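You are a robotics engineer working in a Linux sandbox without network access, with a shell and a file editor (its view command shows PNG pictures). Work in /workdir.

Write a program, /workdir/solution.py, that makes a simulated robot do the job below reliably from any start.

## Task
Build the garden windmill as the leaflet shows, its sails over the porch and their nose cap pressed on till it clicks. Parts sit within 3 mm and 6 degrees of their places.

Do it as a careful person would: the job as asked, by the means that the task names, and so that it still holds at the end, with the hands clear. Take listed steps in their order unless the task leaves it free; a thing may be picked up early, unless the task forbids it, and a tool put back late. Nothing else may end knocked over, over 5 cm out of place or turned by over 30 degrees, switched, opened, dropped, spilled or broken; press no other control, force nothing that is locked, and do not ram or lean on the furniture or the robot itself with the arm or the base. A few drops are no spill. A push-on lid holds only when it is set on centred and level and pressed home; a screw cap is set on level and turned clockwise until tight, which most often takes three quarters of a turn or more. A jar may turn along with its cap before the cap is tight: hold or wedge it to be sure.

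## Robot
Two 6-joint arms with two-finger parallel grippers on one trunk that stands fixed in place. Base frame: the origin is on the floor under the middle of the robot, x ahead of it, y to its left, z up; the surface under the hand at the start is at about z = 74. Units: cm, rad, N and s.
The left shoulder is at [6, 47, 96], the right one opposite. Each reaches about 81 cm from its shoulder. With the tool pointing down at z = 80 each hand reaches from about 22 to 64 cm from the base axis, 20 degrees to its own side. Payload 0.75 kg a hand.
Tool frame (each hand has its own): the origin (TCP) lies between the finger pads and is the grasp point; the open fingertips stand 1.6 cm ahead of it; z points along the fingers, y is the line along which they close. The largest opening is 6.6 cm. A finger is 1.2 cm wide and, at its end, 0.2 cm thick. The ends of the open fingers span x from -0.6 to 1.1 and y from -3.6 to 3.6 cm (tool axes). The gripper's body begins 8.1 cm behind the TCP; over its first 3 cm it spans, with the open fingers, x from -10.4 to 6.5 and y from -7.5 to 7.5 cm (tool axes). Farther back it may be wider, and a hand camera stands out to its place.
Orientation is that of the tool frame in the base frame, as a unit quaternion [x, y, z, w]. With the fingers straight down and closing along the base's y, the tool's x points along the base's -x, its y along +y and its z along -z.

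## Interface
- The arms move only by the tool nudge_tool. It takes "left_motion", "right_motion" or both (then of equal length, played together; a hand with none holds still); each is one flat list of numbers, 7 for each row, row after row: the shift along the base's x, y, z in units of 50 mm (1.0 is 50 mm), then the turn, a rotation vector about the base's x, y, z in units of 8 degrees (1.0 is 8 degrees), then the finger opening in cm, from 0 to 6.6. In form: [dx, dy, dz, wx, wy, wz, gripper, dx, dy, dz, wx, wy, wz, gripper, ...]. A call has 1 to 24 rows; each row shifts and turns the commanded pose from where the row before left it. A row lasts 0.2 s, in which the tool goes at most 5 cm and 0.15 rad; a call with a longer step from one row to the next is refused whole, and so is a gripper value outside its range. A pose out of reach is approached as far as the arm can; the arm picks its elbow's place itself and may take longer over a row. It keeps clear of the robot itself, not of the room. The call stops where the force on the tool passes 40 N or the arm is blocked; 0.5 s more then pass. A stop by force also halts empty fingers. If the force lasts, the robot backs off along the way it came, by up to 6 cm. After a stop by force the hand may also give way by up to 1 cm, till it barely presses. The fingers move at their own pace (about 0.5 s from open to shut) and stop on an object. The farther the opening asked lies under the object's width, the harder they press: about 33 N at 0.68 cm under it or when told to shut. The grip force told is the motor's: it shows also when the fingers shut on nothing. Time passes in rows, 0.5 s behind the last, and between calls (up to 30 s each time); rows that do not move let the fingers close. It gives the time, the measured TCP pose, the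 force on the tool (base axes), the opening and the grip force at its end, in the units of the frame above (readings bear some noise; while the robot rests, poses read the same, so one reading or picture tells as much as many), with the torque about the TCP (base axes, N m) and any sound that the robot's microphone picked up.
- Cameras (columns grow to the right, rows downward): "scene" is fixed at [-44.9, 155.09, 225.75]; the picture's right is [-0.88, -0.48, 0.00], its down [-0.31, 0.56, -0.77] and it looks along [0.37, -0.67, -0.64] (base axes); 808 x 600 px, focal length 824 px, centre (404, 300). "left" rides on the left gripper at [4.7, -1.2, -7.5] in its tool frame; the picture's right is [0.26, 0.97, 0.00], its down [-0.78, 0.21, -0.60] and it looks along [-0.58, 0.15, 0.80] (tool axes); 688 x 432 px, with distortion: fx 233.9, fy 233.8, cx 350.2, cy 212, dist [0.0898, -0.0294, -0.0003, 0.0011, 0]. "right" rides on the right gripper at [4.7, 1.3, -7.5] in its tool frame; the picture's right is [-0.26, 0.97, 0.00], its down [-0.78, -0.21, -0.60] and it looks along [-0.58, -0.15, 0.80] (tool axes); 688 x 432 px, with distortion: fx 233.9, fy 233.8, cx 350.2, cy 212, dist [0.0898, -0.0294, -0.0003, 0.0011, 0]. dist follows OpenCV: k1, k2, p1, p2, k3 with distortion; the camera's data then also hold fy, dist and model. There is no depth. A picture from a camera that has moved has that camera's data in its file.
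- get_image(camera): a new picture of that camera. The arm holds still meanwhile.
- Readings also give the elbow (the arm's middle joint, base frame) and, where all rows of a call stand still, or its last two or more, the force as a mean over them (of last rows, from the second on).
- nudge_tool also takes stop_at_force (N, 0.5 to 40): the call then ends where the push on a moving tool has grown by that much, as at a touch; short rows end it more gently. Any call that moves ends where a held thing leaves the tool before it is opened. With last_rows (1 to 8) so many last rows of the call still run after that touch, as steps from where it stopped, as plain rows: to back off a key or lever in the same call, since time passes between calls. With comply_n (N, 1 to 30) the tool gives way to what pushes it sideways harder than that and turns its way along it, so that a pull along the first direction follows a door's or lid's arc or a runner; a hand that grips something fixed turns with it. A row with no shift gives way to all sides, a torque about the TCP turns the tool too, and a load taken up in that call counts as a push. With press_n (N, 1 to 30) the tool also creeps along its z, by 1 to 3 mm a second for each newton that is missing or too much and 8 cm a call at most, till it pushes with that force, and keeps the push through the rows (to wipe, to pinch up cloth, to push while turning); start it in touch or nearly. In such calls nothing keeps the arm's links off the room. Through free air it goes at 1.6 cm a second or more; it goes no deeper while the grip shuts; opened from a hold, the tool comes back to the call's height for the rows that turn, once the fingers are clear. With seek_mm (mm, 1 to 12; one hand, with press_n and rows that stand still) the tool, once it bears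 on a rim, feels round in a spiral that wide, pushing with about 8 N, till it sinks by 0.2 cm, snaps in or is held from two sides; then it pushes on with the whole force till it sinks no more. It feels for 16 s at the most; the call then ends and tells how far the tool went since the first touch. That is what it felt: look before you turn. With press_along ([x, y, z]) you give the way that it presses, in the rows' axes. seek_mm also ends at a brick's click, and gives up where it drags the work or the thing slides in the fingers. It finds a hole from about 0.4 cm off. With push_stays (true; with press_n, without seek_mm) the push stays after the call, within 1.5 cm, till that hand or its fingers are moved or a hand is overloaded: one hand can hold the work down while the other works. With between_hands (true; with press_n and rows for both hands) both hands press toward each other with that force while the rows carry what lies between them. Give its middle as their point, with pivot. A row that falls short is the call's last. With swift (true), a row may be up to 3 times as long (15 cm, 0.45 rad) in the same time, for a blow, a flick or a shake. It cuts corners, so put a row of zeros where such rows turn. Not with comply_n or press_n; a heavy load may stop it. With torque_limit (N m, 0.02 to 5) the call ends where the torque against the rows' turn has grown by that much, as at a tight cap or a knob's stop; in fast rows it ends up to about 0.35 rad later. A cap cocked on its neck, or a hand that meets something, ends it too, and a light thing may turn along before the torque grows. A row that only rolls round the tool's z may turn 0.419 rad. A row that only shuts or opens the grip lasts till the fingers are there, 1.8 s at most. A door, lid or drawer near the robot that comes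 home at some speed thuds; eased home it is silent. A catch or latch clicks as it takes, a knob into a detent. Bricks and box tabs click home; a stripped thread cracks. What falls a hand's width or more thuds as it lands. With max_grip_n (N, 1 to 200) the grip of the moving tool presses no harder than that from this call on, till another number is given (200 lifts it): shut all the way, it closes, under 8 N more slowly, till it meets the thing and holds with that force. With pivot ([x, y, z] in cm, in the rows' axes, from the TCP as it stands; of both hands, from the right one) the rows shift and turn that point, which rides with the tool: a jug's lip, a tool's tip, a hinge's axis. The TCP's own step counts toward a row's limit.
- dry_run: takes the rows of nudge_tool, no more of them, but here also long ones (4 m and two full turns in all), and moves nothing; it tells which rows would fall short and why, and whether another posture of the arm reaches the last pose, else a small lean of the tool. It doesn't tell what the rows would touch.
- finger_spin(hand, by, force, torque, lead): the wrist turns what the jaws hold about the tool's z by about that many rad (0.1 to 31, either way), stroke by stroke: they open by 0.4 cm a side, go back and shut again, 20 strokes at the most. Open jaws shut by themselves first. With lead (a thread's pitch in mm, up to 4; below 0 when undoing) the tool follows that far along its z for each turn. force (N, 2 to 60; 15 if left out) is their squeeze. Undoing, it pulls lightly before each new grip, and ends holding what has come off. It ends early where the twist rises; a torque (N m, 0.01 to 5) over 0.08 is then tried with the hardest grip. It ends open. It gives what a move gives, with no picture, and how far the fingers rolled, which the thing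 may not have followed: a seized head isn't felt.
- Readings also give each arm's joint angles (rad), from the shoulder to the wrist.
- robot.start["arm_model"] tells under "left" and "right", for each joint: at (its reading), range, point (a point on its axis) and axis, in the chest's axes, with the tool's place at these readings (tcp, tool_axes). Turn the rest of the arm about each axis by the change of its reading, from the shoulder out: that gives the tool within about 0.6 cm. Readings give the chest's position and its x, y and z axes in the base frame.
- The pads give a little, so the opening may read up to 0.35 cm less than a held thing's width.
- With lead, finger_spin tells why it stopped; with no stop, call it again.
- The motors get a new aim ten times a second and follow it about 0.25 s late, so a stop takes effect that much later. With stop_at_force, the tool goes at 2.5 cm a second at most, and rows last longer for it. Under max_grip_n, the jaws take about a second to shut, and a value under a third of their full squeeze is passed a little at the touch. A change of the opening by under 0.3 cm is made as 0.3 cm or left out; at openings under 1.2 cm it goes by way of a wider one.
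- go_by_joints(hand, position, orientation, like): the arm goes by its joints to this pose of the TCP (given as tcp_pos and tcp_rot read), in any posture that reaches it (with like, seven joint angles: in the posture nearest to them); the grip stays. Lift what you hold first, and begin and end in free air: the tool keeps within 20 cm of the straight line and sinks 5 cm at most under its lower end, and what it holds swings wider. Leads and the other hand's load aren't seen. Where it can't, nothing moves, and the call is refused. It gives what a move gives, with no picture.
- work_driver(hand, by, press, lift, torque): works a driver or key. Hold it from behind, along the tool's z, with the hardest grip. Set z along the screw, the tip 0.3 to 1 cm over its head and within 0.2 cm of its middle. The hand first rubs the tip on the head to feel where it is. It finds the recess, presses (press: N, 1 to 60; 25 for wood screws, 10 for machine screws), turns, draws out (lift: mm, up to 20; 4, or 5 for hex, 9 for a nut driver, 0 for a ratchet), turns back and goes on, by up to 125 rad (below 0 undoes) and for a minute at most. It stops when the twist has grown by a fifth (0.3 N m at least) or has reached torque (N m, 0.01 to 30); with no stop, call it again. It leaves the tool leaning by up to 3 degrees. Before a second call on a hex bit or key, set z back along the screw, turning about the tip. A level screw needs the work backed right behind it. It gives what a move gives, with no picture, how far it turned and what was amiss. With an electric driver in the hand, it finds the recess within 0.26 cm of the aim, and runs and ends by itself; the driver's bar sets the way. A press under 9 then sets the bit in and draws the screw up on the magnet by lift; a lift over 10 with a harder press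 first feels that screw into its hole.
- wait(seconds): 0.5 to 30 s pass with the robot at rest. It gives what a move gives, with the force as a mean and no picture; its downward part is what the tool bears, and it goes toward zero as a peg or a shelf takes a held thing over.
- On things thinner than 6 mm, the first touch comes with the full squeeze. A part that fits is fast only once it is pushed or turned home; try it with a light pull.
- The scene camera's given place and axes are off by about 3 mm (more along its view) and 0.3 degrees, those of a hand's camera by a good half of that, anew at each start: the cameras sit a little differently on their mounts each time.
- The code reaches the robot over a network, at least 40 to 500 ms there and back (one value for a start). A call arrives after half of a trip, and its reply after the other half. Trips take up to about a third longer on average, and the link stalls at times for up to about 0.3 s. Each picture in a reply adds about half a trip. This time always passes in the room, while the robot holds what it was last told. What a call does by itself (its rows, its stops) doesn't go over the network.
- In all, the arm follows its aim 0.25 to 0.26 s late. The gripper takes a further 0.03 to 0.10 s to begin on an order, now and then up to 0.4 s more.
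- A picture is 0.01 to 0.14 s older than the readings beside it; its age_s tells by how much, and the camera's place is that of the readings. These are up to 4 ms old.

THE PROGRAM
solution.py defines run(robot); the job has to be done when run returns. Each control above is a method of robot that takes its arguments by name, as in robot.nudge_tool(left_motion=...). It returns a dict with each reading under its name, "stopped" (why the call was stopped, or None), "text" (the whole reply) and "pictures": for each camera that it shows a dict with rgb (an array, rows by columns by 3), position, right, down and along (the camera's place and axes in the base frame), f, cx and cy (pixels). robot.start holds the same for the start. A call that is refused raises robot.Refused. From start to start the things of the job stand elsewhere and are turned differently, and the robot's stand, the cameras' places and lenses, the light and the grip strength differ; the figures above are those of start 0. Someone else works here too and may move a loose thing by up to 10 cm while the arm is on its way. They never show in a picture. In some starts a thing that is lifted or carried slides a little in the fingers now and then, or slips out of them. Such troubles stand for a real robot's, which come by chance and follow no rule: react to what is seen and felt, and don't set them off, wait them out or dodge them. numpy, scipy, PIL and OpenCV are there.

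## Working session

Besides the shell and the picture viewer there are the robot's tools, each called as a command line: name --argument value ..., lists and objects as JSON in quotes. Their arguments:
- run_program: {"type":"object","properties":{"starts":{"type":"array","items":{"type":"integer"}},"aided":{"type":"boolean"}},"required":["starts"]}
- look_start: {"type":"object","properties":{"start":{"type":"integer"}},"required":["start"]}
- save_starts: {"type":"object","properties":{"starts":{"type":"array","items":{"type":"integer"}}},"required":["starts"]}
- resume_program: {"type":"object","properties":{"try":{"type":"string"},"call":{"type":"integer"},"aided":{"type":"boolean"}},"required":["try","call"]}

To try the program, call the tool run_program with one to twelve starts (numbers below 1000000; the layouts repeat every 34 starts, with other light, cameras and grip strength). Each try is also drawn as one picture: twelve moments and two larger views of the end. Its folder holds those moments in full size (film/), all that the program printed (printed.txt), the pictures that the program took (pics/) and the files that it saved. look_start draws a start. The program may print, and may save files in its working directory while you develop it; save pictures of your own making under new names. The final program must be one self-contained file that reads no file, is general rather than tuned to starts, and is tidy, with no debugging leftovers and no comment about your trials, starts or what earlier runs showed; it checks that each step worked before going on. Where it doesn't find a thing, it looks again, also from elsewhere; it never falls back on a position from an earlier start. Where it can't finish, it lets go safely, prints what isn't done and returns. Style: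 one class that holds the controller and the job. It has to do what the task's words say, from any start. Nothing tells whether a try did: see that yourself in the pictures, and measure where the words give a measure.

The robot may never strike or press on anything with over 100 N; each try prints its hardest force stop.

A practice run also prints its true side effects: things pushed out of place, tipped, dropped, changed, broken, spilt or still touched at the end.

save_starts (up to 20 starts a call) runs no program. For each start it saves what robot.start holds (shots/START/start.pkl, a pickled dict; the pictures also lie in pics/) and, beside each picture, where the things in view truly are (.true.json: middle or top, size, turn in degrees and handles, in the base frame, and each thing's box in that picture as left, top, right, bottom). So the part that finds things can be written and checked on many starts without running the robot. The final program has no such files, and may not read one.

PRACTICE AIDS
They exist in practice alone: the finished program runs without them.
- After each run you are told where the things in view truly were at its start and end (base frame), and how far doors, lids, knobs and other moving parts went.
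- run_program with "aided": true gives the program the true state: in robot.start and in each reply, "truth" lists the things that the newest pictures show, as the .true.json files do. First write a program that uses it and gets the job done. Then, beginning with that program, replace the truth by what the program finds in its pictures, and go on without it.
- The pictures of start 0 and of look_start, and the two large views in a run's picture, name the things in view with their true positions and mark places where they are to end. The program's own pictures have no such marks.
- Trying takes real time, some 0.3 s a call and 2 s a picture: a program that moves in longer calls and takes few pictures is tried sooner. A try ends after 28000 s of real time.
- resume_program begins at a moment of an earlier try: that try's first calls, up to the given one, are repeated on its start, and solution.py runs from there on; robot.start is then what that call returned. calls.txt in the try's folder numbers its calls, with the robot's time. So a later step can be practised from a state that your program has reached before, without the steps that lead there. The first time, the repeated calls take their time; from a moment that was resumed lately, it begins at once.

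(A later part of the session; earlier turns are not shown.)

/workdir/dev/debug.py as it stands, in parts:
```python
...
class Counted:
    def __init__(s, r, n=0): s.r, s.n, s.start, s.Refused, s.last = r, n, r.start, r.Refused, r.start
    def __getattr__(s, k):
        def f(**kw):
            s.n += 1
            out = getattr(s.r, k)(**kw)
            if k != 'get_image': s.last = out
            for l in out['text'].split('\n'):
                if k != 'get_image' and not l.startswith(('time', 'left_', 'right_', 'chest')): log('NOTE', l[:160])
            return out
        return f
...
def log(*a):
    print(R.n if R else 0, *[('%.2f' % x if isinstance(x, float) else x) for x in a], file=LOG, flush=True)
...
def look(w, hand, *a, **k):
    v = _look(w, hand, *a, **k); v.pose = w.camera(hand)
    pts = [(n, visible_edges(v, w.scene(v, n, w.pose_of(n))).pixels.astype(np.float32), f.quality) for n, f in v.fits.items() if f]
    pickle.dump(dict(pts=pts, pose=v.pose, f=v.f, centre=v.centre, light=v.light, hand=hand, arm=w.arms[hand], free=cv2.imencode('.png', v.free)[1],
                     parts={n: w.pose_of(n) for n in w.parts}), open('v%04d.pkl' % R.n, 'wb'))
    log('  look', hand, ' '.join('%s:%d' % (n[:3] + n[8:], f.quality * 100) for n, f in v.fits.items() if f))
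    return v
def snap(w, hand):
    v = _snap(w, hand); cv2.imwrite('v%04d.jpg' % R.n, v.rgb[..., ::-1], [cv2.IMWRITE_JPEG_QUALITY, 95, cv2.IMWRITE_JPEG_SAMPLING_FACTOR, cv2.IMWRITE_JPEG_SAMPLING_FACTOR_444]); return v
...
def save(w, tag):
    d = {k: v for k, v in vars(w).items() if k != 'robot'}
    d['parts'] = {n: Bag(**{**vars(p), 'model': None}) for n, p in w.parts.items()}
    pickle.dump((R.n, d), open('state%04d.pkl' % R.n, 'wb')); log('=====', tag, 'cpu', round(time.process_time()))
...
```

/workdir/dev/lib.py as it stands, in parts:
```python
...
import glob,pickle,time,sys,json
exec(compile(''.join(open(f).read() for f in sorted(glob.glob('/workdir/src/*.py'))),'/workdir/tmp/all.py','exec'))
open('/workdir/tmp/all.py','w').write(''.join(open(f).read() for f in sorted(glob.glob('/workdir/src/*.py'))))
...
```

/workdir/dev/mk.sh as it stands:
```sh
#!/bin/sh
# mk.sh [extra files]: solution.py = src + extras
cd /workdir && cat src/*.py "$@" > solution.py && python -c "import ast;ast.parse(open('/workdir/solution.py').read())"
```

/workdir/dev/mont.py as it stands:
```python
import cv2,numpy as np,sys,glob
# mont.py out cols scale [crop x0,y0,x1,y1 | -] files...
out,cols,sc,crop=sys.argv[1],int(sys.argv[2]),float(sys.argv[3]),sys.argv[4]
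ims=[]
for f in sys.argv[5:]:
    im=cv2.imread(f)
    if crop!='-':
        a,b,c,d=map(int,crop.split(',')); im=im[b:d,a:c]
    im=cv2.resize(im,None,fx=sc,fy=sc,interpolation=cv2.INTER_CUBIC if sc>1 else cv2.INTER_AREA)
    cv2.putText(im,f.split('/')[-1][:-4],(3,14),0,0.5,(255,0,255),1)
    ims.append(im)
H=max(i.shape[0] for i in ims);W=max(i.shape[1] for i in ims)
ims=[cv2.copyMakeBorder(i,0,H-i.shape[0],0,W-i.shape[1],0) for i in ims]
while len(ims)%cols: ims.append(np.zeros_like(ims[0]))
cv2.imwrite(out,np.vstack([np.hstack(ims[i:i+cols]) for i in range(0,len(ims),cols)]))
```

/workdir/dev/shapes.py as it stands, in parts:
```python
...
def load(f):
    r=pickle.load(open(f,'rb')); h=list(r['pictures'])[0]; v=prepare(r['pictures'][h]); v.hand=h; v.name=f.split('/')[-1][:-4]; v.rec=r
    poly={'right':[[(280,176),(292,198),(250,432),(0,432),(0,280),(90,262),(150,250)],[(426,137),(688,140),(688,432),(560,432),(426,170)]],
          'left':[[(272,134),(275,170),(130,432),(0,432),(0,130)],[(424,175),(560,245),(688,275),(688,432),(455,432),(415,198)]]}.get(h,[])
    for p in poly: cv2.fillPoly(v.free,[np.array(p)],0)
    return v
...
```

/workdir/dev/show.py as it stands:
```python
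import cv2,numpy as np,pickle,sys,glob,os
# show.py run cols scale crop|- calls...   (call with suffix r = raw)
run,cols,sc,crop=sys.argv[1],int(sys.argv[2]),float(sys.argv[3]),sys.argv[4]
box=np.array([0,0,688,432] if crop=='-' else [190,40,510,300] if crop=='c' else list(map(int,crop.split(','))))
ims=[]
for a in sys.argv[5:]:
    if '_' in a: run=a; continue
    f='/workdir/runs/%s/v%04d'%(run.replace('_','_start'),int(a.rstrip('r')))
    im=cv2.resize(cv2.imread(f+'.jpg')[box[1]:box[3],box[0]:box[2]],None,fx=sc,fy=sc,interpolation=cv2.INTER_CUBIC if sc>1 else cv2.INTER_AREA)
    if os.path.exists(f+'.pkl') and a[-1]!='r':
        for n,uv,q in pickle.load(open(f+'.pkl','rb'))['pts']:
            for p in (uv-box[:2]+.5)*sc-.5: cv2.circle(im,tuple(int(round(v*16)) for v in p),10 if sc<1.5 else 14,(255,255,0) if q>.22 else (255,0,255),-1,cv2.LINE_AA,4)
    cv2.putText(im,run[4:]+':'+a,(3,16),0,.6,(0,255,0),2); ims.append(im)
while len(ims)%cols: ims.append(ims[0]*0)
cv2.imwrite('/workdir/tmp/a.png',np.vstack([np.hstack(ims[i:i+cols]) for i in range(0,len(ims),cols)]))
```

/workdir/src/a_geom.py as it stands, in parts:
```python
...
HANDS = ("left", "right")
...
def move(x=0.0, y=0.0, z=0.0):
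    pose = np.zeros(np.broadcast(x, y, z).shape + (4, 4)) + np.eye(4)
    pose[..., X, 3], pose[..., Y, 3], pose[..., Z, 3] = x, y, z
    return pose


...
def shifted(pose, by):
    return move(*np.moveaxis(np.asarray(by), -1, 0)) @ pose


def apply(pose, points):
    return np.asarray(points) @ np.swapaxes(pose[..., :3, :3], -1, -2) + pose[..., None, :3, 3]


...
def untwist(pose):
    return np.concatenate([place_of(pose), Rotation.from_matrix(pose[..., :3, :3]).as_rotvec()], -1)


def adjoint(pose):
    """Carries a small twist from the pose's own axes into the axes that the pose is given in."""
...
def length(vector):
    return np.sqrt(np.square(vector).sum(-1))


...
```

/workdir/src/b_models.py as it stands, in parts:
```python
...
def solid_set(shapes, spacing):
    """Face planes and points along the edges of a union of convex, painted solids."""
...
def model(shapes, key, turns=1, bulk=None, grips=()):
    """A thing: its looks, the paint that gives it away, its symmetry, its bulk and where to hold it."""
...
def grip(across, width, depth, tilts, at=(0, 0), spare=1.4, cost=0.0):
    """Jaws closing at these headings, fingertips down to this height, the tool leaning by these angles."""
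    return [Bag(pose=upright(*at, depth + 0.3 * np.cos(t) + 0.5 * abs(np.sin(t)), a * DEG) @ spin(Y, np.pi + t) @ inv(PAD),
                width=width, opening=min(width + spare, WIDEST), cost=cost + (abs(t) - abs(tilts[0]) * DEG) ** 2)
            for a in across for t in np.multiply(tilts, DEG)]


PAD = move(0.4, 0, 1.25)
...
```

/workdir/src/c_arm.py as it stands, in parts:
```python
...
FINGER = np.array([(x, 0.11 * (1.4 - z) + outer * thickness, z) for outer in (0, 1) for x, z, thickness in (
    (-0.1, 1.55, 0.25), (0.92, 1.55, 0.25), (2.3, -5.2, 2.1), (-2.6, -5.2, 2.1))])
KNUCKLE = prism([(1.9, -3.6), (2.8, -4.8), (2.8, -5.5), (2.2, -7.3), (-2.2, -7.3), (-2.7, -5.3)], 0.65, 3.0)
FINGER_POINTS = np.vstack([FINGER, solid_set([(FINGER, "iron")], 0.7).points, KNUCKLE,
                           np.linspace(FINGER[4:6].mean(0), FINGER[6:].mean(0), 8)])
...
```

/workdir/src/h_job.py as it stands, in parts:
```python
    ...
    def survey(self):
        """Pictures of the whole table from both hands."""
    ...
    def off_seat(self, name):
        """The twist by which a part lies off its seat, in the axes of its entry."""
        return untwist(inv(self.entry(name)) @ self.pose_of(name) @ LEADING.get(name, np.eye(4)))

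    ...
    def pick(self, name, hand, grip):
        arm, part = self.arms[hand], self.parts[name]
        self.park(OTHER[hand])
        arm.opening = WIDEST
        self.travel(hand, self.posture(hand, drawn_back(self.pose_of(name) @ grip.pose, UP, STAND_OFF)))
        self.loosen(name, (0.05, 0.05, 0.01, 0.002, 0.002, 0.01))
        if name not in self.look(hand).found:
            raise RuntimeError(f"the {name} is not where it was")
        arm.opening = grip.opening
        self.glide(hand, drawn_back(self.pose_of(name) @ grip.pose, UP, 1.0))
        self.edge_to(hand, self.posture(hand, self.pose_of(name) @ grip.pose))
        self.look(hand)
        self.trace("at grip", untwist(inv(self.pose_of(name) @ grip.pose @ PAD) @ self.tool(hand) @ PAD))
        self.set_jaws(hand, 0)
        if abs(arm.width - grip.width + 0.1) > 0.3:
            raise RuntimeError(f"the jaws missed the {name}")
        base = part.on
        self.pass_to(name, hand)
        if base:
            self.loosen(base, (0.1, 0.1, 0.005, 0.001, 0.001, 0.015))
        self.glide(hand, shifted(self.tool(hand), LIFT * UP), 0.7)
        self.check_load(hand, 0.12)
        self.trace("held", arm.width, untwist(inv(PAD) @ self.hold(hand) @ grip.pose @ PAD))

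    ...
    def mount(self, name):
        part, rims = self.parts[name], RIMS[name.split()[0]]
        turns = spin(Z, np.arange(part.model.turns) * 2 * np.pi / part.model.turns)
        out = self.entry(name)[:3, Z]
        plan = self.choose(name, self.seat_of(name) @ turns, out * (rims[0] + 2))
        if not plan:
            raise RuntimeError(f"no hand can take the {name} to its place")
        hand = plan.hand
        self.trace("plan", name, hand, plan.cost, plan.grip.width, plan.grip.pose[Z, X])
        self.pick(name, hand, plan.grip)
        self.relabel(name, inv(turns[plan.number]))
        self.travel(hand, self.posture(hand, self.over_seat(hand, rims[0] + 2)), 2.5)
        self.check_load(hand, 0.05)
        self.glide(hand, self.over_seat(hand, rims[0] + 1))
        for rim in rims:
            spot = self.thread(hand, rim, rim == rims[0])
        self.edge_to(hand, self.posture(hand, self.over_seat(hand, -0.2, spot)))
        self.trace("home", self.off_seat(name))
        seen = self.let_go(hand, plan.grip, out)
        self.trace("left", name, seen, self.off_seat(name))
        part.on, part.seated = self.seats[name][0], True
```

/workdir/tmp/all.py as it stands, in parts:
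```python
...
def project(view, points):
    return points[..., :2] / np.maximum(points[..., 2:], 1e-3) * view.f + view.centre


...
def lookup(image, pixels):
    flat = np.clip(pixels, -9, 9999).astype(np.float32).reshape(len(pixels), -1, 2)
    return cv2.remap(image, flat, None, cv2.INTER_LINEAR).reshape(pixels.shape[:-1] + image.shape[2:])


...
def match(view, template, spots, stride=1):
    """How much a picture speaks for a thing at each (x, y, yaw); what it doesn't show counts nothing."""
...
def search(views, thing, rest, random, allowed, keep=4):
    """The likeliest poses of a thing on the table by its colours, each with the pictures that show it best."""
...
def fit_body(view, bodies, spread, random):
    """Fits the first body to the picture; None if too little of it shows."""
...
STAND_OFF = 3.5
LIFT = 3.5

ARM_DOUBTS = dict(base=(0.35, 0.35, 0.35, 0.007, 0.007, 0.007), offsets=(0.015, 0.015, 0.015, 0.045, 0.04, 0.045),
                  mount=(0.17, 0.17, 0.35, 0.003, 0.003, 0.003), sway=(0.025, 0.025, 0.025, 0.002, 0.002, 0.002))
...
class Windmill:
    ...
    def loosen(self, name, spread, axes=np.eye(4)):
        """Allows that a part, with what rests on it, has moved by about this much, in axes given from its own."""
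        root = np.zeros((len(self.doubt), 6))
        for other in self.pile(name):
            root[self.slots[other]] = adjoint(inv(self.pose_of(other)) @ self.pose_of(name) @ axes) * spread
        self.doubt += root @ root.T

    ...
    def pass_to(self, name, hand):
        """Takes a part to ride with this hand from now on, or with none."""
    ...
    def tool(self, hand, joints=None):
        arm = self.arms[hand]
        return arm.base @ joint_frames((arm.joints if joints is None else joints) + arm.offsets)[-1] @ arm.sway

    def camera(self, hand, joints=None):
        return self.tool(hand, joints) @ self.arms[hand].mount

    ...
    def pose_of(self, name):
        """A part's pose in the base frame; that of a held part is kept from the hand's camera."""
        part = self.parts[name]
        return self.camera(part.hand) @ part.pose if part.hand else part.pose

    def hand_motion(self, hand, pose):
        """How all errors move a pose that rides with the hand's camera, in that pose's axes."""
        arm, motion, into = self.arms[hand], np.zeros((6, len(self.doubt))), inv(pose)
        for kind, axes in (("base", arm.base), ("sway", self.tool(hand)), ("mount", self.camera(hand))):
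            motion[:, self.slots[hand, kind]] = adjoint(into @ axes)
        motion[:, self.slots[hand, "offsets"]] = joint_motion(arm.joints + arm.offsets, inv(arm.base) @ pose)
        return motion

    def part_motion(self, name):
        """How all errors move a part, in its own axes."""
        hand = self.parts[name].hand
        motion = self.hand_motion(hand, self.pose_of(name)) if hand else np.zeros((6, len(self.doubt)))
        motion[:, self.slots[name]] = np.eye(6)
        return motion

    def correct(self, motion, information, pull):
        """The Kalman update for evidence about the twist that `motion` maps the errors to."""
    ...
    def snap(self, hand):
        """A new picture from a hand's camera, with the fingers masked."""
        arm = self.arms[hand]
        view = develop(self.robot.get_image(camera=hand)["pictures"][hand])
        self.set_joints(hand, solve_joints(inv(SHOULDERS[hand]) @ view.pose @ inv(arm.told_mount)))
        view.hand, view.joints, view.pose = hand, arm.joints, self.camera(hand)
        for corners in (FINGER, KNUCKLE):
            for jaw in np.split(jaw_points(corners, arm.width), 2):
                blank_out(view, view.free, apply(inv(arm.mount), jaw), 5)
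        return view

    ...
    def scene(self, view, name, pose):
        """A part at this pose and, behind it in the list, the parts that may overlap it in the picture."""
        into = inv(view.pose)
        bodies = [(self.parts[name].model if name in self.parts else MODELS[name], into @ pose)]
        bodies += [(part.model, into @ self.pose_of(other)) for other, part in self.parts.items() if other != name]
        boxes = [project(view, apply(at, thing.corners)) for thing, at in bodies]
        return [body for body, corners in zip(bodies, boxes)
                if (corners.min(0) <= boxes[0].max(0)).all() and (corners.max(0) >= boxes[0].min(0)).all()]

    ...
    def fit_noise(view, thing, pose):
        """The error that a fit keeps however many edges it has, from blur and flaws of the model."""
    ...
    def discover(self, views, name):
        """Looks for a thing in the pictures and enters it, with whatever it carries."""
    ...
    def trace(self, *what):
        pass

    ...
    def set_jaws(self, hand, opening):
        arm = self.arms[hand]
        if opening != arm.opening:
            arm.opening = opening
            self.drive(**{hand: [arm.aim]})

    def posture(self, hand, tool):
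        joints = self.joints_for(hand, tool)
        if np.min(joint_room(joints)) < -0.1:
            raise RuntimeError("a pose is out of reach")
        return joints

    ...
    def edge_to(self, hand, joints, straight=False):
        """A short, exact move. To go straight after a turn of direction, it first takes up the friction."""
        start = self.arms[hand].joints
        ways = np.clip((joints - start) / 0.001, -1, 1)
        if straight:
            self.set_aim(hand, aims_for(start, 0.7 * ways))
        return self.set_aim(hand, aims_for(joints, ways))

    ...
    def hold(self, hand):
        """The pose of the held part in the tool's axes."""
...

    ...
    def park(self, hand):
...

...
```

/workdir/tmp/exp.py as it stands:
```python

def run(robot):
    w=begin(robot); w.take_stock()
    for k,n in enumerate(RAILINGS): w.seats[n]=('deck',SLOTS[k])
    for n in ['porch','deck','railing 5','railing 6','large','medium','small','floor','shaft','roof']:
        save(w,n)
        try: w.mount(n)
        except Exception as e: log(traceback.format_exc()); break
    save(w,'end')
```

run_program --starts '[28]'

```text
start 28: the program ran to its end; ended at 132 s after 85 calls; force stops 0; side effects: none; picture: runs/024_start28/film.png
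truly, at the start (base frame, cm): windmill foot middle [36.1, -10.9, 77.6], turned 1.0 degrees; porch middle [41.2, 0.7, 75.9], turned -57.0 degrees; stage deck middle [52.7, 9.7, 75.6], turned -88.0 degrees; white railing middle [26.5, 17.4, 76.6], turned -88.0 degrees; white railing middle [26.7, 10.4, 76.6], turned -88.0 degrees; white railing middle [29.9, 17.5, 76.6], turned -88.0 degrees; white railing middle [30.1, 10.5, 76.6], turned -88.0 degrees; white railing middle [33.3, 17.6, 76.6], turned -88.0 degrees; white railing middle [33.5, 10.6, 76.6], turned -88.0 degrees; white railing middle [36.7, 17.7, 76.6], turned -88.0 degrees; white railing middle [36.9, 10.7, 76.6], turned -88.0 degrees; large thatched storey middle [58.7, 26.8, 76.9], turned -157.0 degrees; medium thatched storey middle [42.7, 31.0, 76.8], turned -57.0 degrees; small thatched storey middle [29.7, 28.4, 76.7], turned -113.0 degrees; green cap floor middle [33.5, -24.2, 75.3], turned -88.0 degrees; windshaft middle [34.6, -45.7, 80.0], turned -107.0 degrees
truly, at the end (base frame, cm): windmill foot middle [36.0, -10.9, 77.6], turned 1.0 degrees; porch middle [36.1, -16.6, 77.3], turned 1.0 degrees; stage deck middle [52.2, 2.6, 75.6], turned -86.0 degrees; white railing middle [26.5, 17.4, 76.6], turned -88.0 degrees; white railing middle [26.7, 10.4, 76.6], turned -88.0 degrees; white railing middle [29.9, 17.5, 76.6], turned -88.0 degrees; white railing middle [30.1, 10.5, 76.6], turned -88.0 degrees; white railing middle [33.3, 17.6, 76.6], turned -88.0 degrees; white railing middle [33.5, 10.6, 76.6], turned -88.0 degrees; white railing middle [36.9, 10.7, 76.6], turned -88.0 degrees; large thatched storey middle [58.7, 26.8, 76.9], turned -157.0 degrees; medium thatched storey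 middle [42.7, 31.0, 76.8], turned -57.0 degrees; small thatched storey middle [29.7, 28.4, 76.7], turned -113.0 degrees; green cap floor middle [33.5, -24.2, 75.3], turned -88.0 degrees; windshaft middle [34.6, -45.7, 80.0], turned -107.0 degrees; cap roof middle [32.3, -33.2, 76.0], turned 7.0 degrees
```

```bash
cd /workdir; cut -c1-200 runs/024_start28/log.txt | head -120; tail -1 runs/024_start28/calls.txt
```

```text
2 NOTE left joints allow a turn about the tool's z of: [3.665, -2.269]
5 NOTE right joints allow a turn about the tool's z of: [2.269, -3.665]
7 NOTE left joints allow a turn about the tool's z of: [3.491, -2.443]
9 NOTE right joints allow a turn about the tool's z of: [2.443, -3.491]
11 NOTE left joints allow a turn about the tool's z of: [3.316, -2.618]
13 NOTE right joints allow a turn about the tool's z of: [2.618, -3.316]
15 NOTE left joints allow a turn about the tool's z of: [2.967, -3.142]
17 NOTE right joints allow a turn about the tool's z of: [3.142, -2.967]
19 NOTE left joints allow a turn about the tool's z of: [2.793, -3.142]
21 NOTE right joints allow a turn about the tool's z of: [3.142, -2.793]
23 NOTE left joints allow a turn about the tool's z of: [2.967, -2.967]
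25 NOTE right joints allow a turn about the tool's z of: [2.967, -2.967]
26 cand foot [ 37.27 -12.13] 88.00 0.33 0.36
26 cand foot [ 37.37 -12.25] -73.63 0.32 0.27
26 cand foot [ 37.4  -12.36] 2.75 0.28 0.36
26 cand foot [ 37.04 -11.44] -0.94 0.39 0.43
26 cand foot [29.87 13.  ] -62.73 0.02 0.03
26 cand foot [45.34 27.72] 177.76 0.00 0.00
26 cand foot [ 49.36 -20.09] -97.74 0.00 0.00
26 cand foot [ 39.36 -10.98] -128.33 0.17 0.02
26 cand foot [30.33 18.47] 125.43 0.03 0.05
26 cand foot [56.97 13.03] -59.45 0.10 0.15
26 cand foot [41.69 16.69] -105.18 0.05 0.18
26 cand foot [ 34.85 -11.35] -2.09 0.27 0.39
26 cand foot [ 64.52 -36.85] 109.33 0.07 0.05
26 cand foot [41.54 16.75] -97.56 0.06 0.25
26 cand foot [ 34.94 -10.56] 173.36 0.33 0.46
26 cand foot [ 30.41 -17.  ] -141.91 0.07 0.03
26 cand foot [30.22 -1.74] 15.31 0.04 0.04
26 cand foot [ 46.08 -39.  ] 170.21 0.00 0.23
26 cand foot [45.11  9.19] 73.87 0.04 0.05
26 cand foot [ 43.78 -45.14] -25.07 0.00 0.02
26 cand foot [ 45.35 -26.24] -12.54 0.00 0.00
26 cand foot [37.2  -8.59] 83.48 0.39 0.37
26 cand foot [37.16 -8.97] 90.21 0.49 0.37
26 cand foot [37.66 -8.92] -91.90 0.58 0.46
26 cand foot [ 63.92 -16.72] -88.07 0.01 0.03
26 cand foot [ 37.27 -10.  ] 176.99 0.35 0.40
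26 cand foot [37.29 -9.95] -179.17 0.17 0.41
26 cand red [ 61.74 -35.59] -86.86 0.41 0.55
26 cand red [35.88 -7.68] -111.06 -0.02 0.04
26 cand leaflet [ 81.57 -12.08] -68.95 0.33 0.59
26 cand leaflet [71.9  -7.84] -89.92 0.40 0.70
26 cand leaflet [77.89  7.9 ] -121.98 0.30 0.21
26 cand leaflet [ 74.54 -13.25] -72.20 0.45 0.58
26 cand deck [52.44  9.97] 47.89 0.26 0.32
26 cand deck [27.83 18.92] -155.16 -0.10 0.02
26 cand deck [52.36  9.97] 48.86 0.24 0.32
26 cand deck [37.22 11.41] -17.02 -0.09 0.03
26 cand full rack [31.25 14.16] 91.70 0.30 0.39
26 cand full rack [77.83 72.17] 178.26 0.09 0.02
26 cand full rack [66.34 72.93] 161.73 0.06 0.01
26 cand full rack [55.87 76.76] -41.56 0.05 0.01
26 cand cream [ 45.77 -34.13] 92.88 0.32 0.48
26 cand cream [ 34.68 -17.75] 103.15 -0.01 0.05
26 cand cream [ 42.31 -16.74] -49.25 -0.07 0.02
26 cand floor [ 33.36 -24.14] -88.76 0.24 0.41
26 cand floor [ 32.33 -33.27] 7.37 0.02 0.08
26 cand floor [ 33.54 -25.42] 40.74 0.01 0.05
26 cand large [57.96 27.15] 112.49 0.17 0.42
26 cand large [41.9 31.2] 25.46 0.10 0.19
26 cand large [29.17 28.34] 49.23 0.02 0.12
26 cand large [ 34.77 -47.11] 15.38 -0.01 0.06
26 cand medium [42.06 31.44] 126.04 0.22 0.47
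26 cand medium [29.14 28.5 ] 75.40 0.14 0.19
26 cand medium [ 34.97 -46.84] 149.44 0.02 0.07
26 cand medium [ 35.03 -46.56] 25.26 0.02 0.08
26 cand small [29.05 28.57] 152.86 0.25 0.48
26 cand small [ 35.08 -46.45] 168.22 0.02 0.10
26 cand small [ 81.37 -31.5 ] -127.02 0.13 0.05
26 cand small [ 34.81 -46.28] 107.19 0.02 0.06
26 cand roof [ 32.37 -33.46] 10.48 0.53 0.40
26 cand roof [78.41 66.49] 81.05 0.32 0.06
26 cand roof [77.54 66.69] 81.82 0.32 0.07
26 cand roof [72.46 67.98] 156.79 0.18 0.02
26 cand full block [ 34.64 -45.97] -105.83 0.22 0.40
26 cand full block [77.6  65.67] 158.91 -0.01 0.02
26 cand full block [ 84.91 -32.39] 163.98 0.11 0.09
26 cand porch [40.72  0.87] 122.90 0.27 0.46
26 cand finial [ 42.58 -39.24] -79.23 0.22 0.21
26 cand finial [ 42.56 -39.27] -79.84 0.22 0.19
26 cand finial [ 42.54 -39.18] -52.83 0.22 0.19
26 cand nose [ 24.3  -27.04] 1.75 0.31 0.39
26 cand nose [ 24.29 -27.03] 9.66 0.31 0.40
26 cand nose [ 24.3  -27.05] 9.07 0.32 0.39
26 ===== porch cpu 8
26 plan porch right 0.43 2.60 0.17
27 NOTE left joints allow a turn about the tool's z of: [2.967, -2.967]
28 NOTE right joints allow a turn about the tool's z of: [5.236, -0.698]
29 NOTE right joints allow a turn about the tool's z of: [5.76, -0.349]
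30   look right foo:36 rac:49 rai1:43 rai3:38 dec:50 rai6:33 rai4:39 rai2:26 por:55 rai8:22 nos:14
31 NOTE right joints allow a turn about the tool's z of: [5.585, -0.349]
33   look right foo:30 rac:30 rai1:39 rai3:27 por:50 dec:46 rai4:13
33 at grip [ 0.06 -0.07 -0.02  0.   -0.   -0.  ]
34 NOTE right joints allow a turn about the tool's z of: [5.585, -0.349]
35 NOTE right joints allow a turn about the tool's z of: [5.585, -0.349]
36   look right rac:48 foo:25 dec:47 rai1:43 rai6:35 rai4:41 rai3:40 rai2:34 por:23 rai8:35
36 held 2.49 [-0.19  0.19  0.05 -0.01  0.   -0.  ]
37 NOTE right joints allow a turn about the tool's z of: [3.491, -2.618]
38 NOTE right joints allow a turn about the tool's z of: [0.873, -5.061]
39 NOTE right joints allow a turn about the tool's z of: [0.873, -5.236]
40   look right foo:45 roo:41 flo:45 blo:49 por:48
41 NOTE right joints allow a turn about the tool's z of: [0.873, -5.061]
44   look right foo:42 roo:39 flo:36 blo:62 por:35
44 hover [0. 0.] [-0.04  0.    0.71  0.   -0.    0.01]
45 tap 0.60 [-0.01  0.06  0.63  0.01 -0.    0.  ]
47 hover [-0.   -0.02] [ 0.06  0.04  0.79  0.   -0.    0.  ]
49 hover [-0.   -0.02] [ 0.03  0.04  0.82  0.   -0.    0.  ]
51 hover [-0.   -0.02] [ 0.07 -0.01  0.9   0.01 -0.    0.  ]
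52 tap 0.60 [ 0.11 -0.01  0.48  0.   -0.01  0.  ]
54 hover [-0.01 -0.02] [ 0.07 -0.04  0.91  0.   -0.    0.  ]
56 hover [-0.01 -0.02] [ 0.05 -0.    0.93  0.01 -0.    0.  ]
58 hover [-0.01 -0.02] [ 0.02  0.01  0.96  0.   -0.    0.  ]
59 tap 0.60 [ 0.12 -0.01  0.48  0.01 -0.01  0.  ]
61 hover [-0.01 -0.02] [ 0.05  0.01  0.92  0.01 -0.    0.  ]
63 hover [-0.01 -0.02] [-0.06 -0.02  0.96  0.    0.    0.  ]
65 hover [-0.01 -0.02] [ 0.03 -0.01  0.94  0.   -0.    0.  ]
66 tap 0.60 [ 0.1   0.01  0.49  0.   -0.01  0.  ]
69   look right foo:35 roo:39 flo:37 blo:52 por:36
69 hover [-0.01 -0.02] [ 0.01  0.01  0.94  0.   -0.    0.  ]
85 131.3 s get_image
```

```bash
cd /workdir && sed -i "s/not l.startswith(('time', 'left_', 'right_', 'chest'))/not l.startswith(('time', 'left_', 'right_', 'chest', 'left joints', 'right joints'))/; s/^Windmill.trace = .*/Windmill.trace = lambda s, *a: (a[0] != 'cand' or R.n > 40) and log(*a)/" dev/debug.py; tail -n +121 runs/024_start28/log.txt | grep -v "joints allow" | cut -c1-200; python dev/show.py 024_28 3 2 c 30 33 36 40 44 69 73 81 85
```

```text
70 tap 0.60 [ 0.16 -0.03  0.39  0.   -0.01  0.  ]
72 hover [-0.01 -0.02] [-0.06 -0.08  0.88  0.   -0.    0.  ]
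74 hover [-0.01 -0.02] [-0.12 -0.03  0.88 -0.   -0.    0.  ]
76 hover [-0.01 -0.02] [-0.02  0.01  0.87  0.   -0.    0.  ]
77 tap 0.60 [ 0.09  0.03  0.38  0.   -0.01  0.  ]
78 home [ 0.12  0.1   0.37  0.01 -0.01  0.  ]
82   look right foo:36 flo:42 roo:44 blo:54 cre:40 por:76 fin:11
82 left porch True [ 0.06  0.06  0.3   0.01 -0.03 -0.01]
82 ===== deck cpu 9
82 plan deck left 0.86 3.00 -0.64
85   look left dec:0 lar:60
85 Traceback (most recent call last):
  File "solution.py", line 1438, in run
    try: w.mount(n)
         ~~~~~~~^^^
  File "solution.py", line 1378, in mount
    self.pick(name, hand, plan.grip)
    ~~~~~~~~~^^^^^^^^^^^^^^^^^^^^^^^
  File "solution.py", line 1315, in pick
    raise RuntimeError(f"the {name} is not where it was")
RuntimeError: the deck is not where it was

85 ===== end cpu 10[ WARN:0@0.066] global loadsave.cpp:275 findDecoder imread_('/workdir/runs/024_start28/v0073.jpg'): can't open/read file: check file path/integrity
Traceback (most recent call last):
  File "/workdir/dev/show.py", line 9, in <module>
    im=cv2.resize(cv2.imread(f+'.jpg')[box[1]:box[3],box[0]:box[2]],None,fx=sc,fy=sc,interpolation=cv2.INTER_CUBIC if sc>1 else cv2.INTER_AREA)
                  ~~~~~~~~~~~~~~~~~~~~^^^^^^^^^^^^^^^^^^^^^^^^^^^^^
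TypeError: 'NoneType' object is not subscriptable
```

```bash
cd /workdir && python dev/show.py 024_28 3 2 c 30 33 36 44 69 82
```

```text
(no output)
```

View /workdir/tmp/a.png

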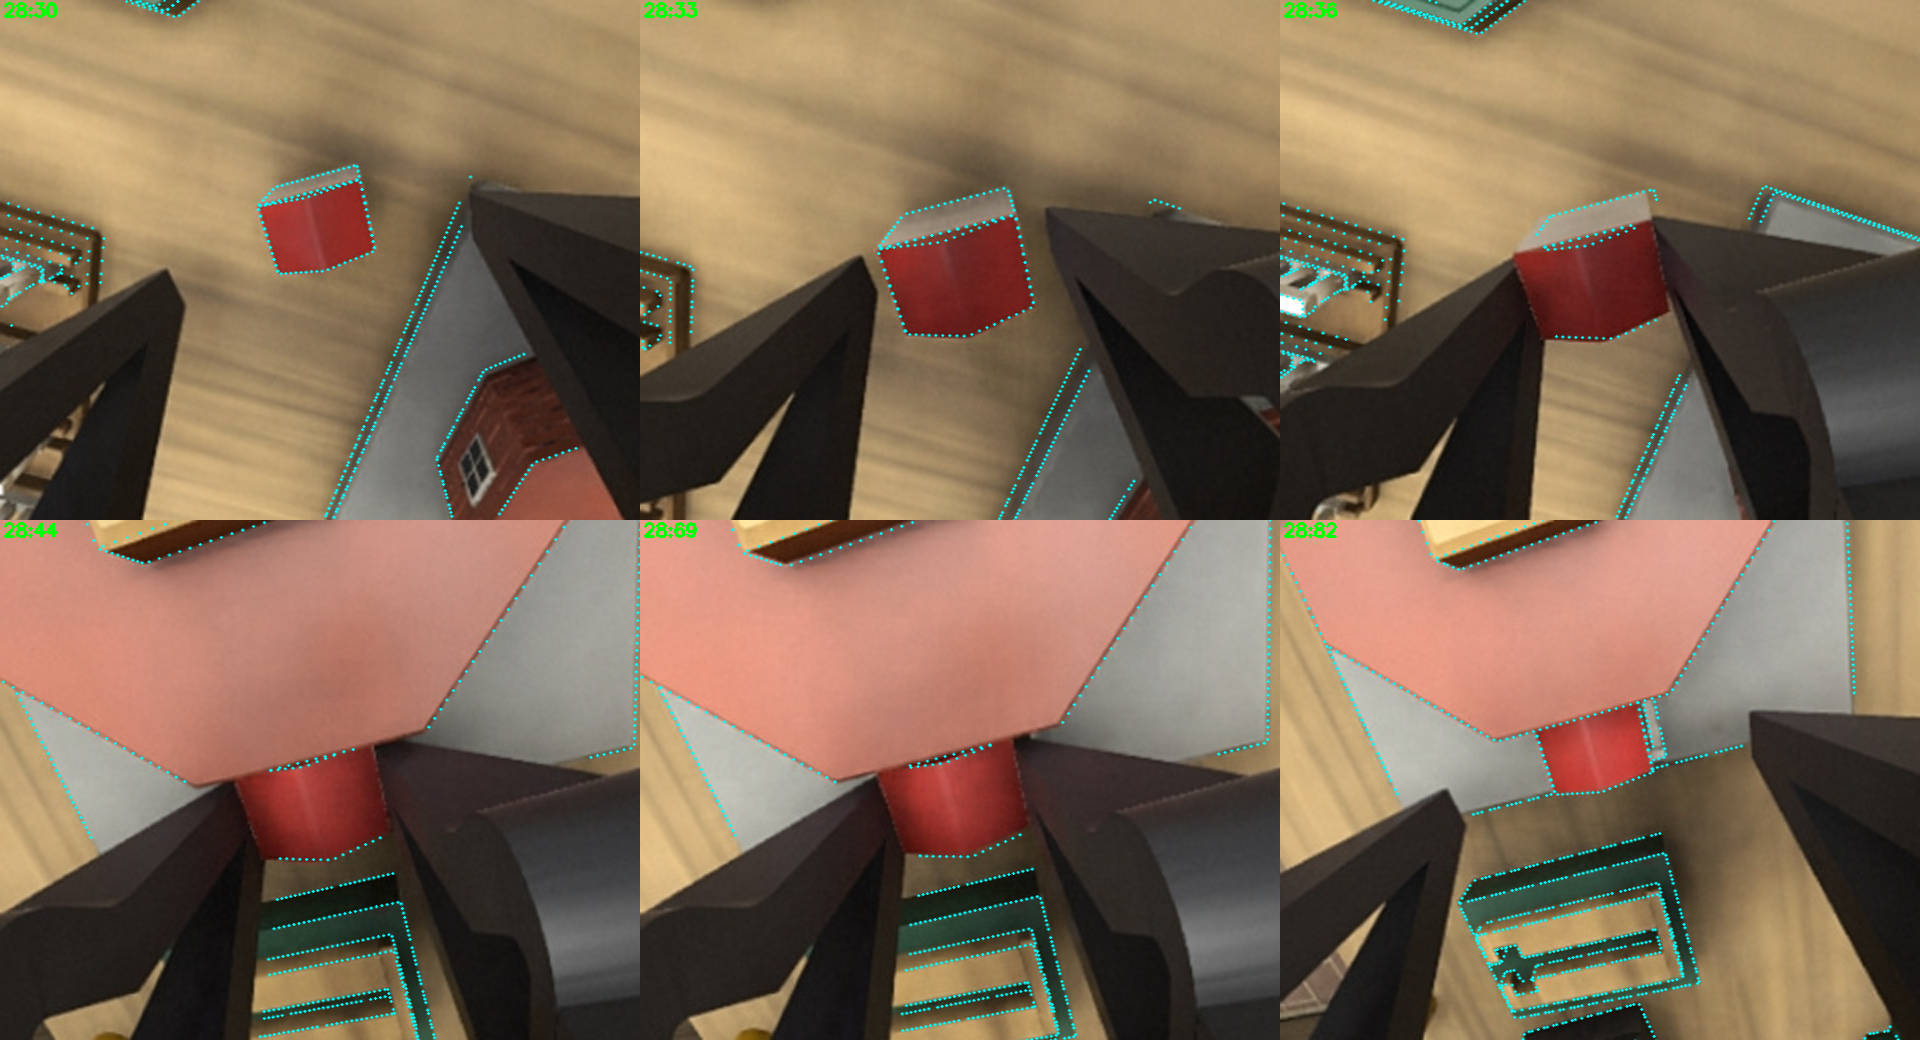

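```bash
cd /workdir && python - <<'EOF'
import pickle
r=pickle.load(open('runs/017_start28/left0.pkl','rb'))
for t in r['truth'][:3]: print(t)
EOF
python dev/mont.py tmp/a.png 4 1.5 190,0,510,260 runs/008_start0/foot{0,1,2,3,4,5,6}.png runs/008_start0/lfoot{0,2,3,4,5}.png
```

```text
{'name': 'windmill foot', 'centre': [36.1, -10.9, 77.6], 'size': [15.0, 15.0, 7.2], 'yaw': 1.0, 'tilt': 0, 'foot_top_z': [74.0, 81.2]}
{'name': 'porch', 'centre': [41.2, 0.7, 75.9], 'size': [2.6, 1.8, 3.9], 'yaw': -57.0, 'tilt': 0, 'foot_top_z': [74.0, 77.9]}
{'name': 'stage deck', 'centre': [52.7, 9.7, 75.6], 'size': [16.6, 16.6, 3.2], 'yaw': -88.0, 'tilt': 0, 'foot_top_z': [74.0, 77.2]}
```

View /workdir/tmp/a.png

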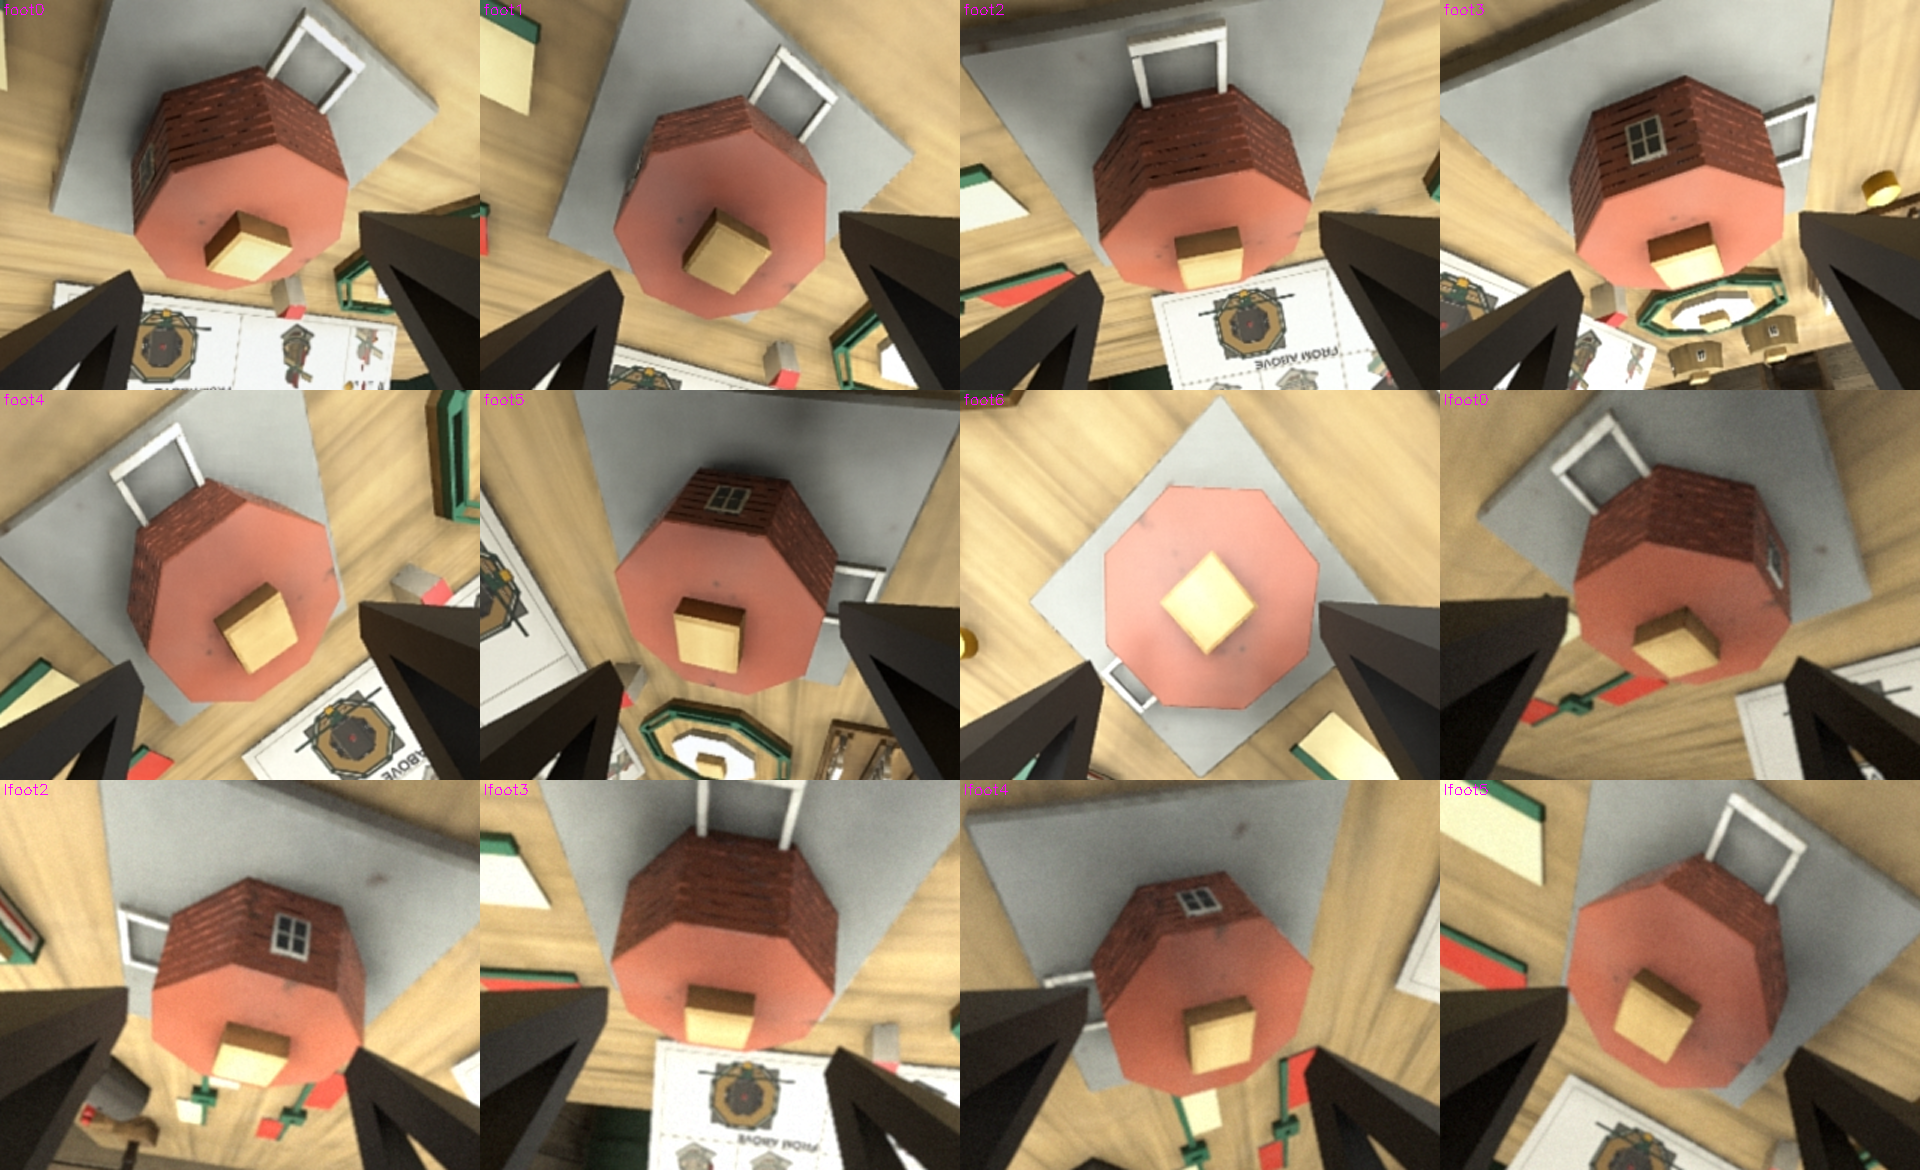

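```bash
cd /workdir && cat > dev/ed.py <<'EOF'
import re
def sub(f,old,new,count=1):
    p='/workdir/src/'+f+'.py' if '/' not in f else f; s=open(p).read()
    assert old in s, (f,old[:70])
    open(p,'w').write(s.replace(old,new) if count==0 else s.replace(old,new,count))
def put(f,new,after=None):
    """replace (or insert after `after`) each def in `new`"""
    p='/workdir/src/'+f+'.py'; s=open(p).read()
    ind=re.match(r'\n*( *)',new).group(1)
    def span(name):
        m=re.search(r'^(%s@\w+\n)?%sdef %s\(.*?(?=^%s\S|^\S|\Z)'%(ind,ind,name,ind),s,re.S|re.M)
        return m and m.span()
    for m in re.finditer(r'^(?:%s@\w+\n)?%sdef (\w+)\(.*?(?=^%s\S|\Z)'%(ind,ind,ind),new,re.S|re.M):
        name=m.group(1); body=m.group(0).rstrip()+('\n\n' if ind else '\n\n\n'); sp=span(name)
        if sp: s=s[:sp[0]]+body+s[sp[1]:]
        else:
            e=span(after)[1] if after else len(s); s=s[:e]+body+s[e:]
        after=name
    open(p,'w').write(s)
def drop(f,name,ind='    '):
    p='/workdir/src/'+f+'.py'; s=open(p).read()
    m=re.search(r'^(%s@\w+\n)?%sdef %s\(.*?(?=^%s\S|^\S|\Z)'%(ind,ind,name,ind),s,re.S|re.M)
    open(p,'w').write(s[:m.start()]+s[m.end():])
EOF
cd dev && python - <<'EOF'
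from ed import *
sub('c_arm','FINGER_POINTS =','JAW = solid_set([(FINGER + np.sign(FINGER - (0.4, 0, 0)) * (0.08, 0, 0.08), "hole"), (KNUCKLE, "hole")], 50)\nFINGER_POINTS =')
sub('e_belief','view.hand, view.joints, view.pose = hand, arm.joints, self.camera(hand)','view.hand, view.joints, view.pose, view.whole = hand, arm.joints, self.camera(hand), view.free.copy()\n        view.jaws = [(JAW, inv(view.pose) @ self.tool(side) @ np.diag([1, flip, 1, 1]) @ move(y=self.arms[side].width / 2))\n                     for side in HANDS for flip in (1, -1)]')
sub('e_belief','''if other != name]
        boxes''','''if other != name]
        bodies += view.jaws
        boxes''')
put('e_belief','''
    def observe(self, view, name, guess=None, upset=None):
        """Fits a part to a picture and, if it is found there, learns from it. Gives the fit or None.

        An upset is a spread and axes by which the part may have moved; it counts if the picture clearly says so.
        """
        view.pose, pose = self.camera(view.hand), self.pose_of(name)
        if self.parts[name].hand == view.hand:
            view = Bag(**{**vars(view), "free": view.whole})
        motion = self.part_motion(name) - self.hand_motion(view.hand, pose)
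        noise = self.fit_noise(view, self.parts[name].model, pose)
        spread, bodies = motion @ self.doubt @ motion.T + noise, self.scene(view, name, pose)
        if guess is None:
            fit = fit_body(view, bodies, spread, self.random)
        else:
            fit = fit_body(view, [(self.parts[name].model, guess)], 100 * noise, self.random)
            fit.pull += fit.information @ untwist(inv(pose) @ view.pose @ guess)
        moved = 0
        for scale in (0.3, 1, 1) if upset else ():
            root = adjoint(upset[1]) * upset[0] * scale
            other = fit_body(view, bodies, spread + root @ root.T, self.random)
            if other and other.quality > 0.28 and (not fit or other.weights.sum() > 1.25 * fit.weights.sum() + 2):
                fit, moved = other, scale
        if moved:
            self.trace("upset", name, moved, fit.step)
            self.loosen(name, np.multiply(upset[0], moved), upset[1])
        if fit:
            fit.found = fit.quality > 0.22
            if fit.found:
                damping = inv(np.eye(6) + fit.information @ noise)
                self.correct(motion, damping @ fit.information, damping @ fit.pull)
        return fit

    def look(self, hand, **upsets):
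        """Takes a picture and learns from every part in it, the largest first and those that may have moved last."""
        view, ranks = self.snap(hand), {}
        for name, part in self.parts.items():
            points = apply(inv(view.pose) @ self.pose_of(name), part.model.bulk.points)
            pixels = project(view, points)
            pixels = pixels[lookup(view.whole if part.hand else view.free, pixels) > 0]
            if len(pixels) > 2 and name != "leaflet" and length(points).min() < 45:
                ranks[name] = name in upsets, -length(np.ptp(pixels, axis=0))
        view.fits = {name: self.observe(view, name, upset=upsets.get(name)) for name in sorted(ranks, key=ranks.get)}
        view.found = [name for name, fit in view.fits.items() if fit and fit.found]
        return view

    def pin(self, motion, off, spread):
        """Learns that a twist, believed to be `off`, is in fact nil within this spread."""
        information = np.diag(np.power(spread, -2.0))
        self.correct(motion, information, -information @ off)
''')
put('h_job','''
    def check_load(self, hand):
        """Sees how the part lies in the fingers now."""
        name, pad = self.arms[hand].load, inv(self.hold(hand)) @ PAD
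        self.loosen(name, (0.01, 0.003, 0.01, 0.001, 0.005, 0.001), pad)
        if name not in self.look(hand, **{name: (SLIP, pad)}).found:
            raise RuntimeError(f"the {name} is not in the hand")

    def clamp(self, name, hand, grip):
        """Shuts the jaws on a part, which they centre and square up between them."""
        self.set_jaws(hand, 0)
        if abs(self.arms[hand].width - grip.width + 0.1) > 0.3:
            raise RuntimeError(f"the jaws missed the {name}")
        self.pass_to(name, hand)
        pad = grip.pose @ PAD
        self.loosen(name, (0.02, 0.2, 0.02, 0.05, 0.005, 0.05), pad)
        motion = np.zeros((6, len(self.doubt)))
        motion[:, self.slots[name]] = adjoint(inv(pad))
        motion[:, self.slots[hand, "mount"]] = adjoint(inv(self.parts[name].pose @ pad))
        self.pin(motion, untwist(inv(PAD) @ self.hold(hand) @ pad), (9, 0.015, 9, 0.02 / grip.width, 9, 0.006))
''')
sub('h_job','''        self.set_jaws(hand, 0)
        if abs(arm.width - grip.width + 0.1) > 0.3:
            raise RuntimeError(f"the jaws missed the {name}")
        base = part.on
        self.pass_to(name, hand)
''','''        base = part.on
        self.clamp(name, hand, grip)
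''')
s=open('../src/h_job.py').read(); s=re.sub(r'check_load\(hand, [\d.]+\)','check_load(hand)',s); open('../src/h_job.py','w').write(s)
sub('e_belief','LIFT = 3.5\n','LIFT = 3.5\nSLIP = (0.3, 0.03, 0.3, 0.02, 0.15, 0.02)\n')
sub('h_job','''        if name not in self.look(hand).found:
            raise RuntimeError(f"the {name} is not where it was")
''','''        view = self.look(hand)
        if name not in view.found:
            del self.parts[name]
            self.park(hand)
            self.discover(self.survey(), name)
            return self.mount(name)
''')
sub('h_job','''        self.pick(name, hand, plan.grip)
''','''        if self.pick(name, hand, plan.grip):
            return True
''')
sub('h_job','''part.seated = self.seats[name][0], True
''','''part.seated = self.seats[name][0], True
        return True
''')
sub('h_job','''        self.trace("home", self.off_seat(name))
''','''        self.trace("home", self.off_seat(name))
        for more in (0.5, 1.0):
            self.edge_to(hand, self.posture(hand, shifted(self.tool(hand), -more * out)))
            self.trace("home", self.off_seat(name))
''')
sub('/workdir/dev/debug.py',"""            if k != 'get_image': s.last = out
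""","""            if k != 'get_image': s.last = out
            elif 'truth' in out: s.truth = out['truth']
""")
sub('/workdir/dev/debug.py',"""    def __getattr__""","""    truth = (); watch = ()
    def __getattr__""")
sub('/workdir/dev/debug.py',"""    return v
def snap""","""    for n in R.watch:
        if n in w.parts and R.truth:
            m = w.parts[n].model; c = apply(w.pose_of(n), [(m.low + m.high) / 2])[0]; t = min(R.truth, key=lambda t: length(t['centre'] - c))
            if length(t['centre'] - c) < 2.5: log('    true', t['name'][-8:], t['centre'], t['yaw'], t['tilt'], t['foot_top_z'], 'err', c - t['centre'])
    return v
def snap""")
sub('/workdir/tmp/exp.py',"save(w,n)","save(w,n); R.watch=[n]")
EOF
./mk.sh dev/debug.py tmp/exp.py
```

```text
(no output)
```

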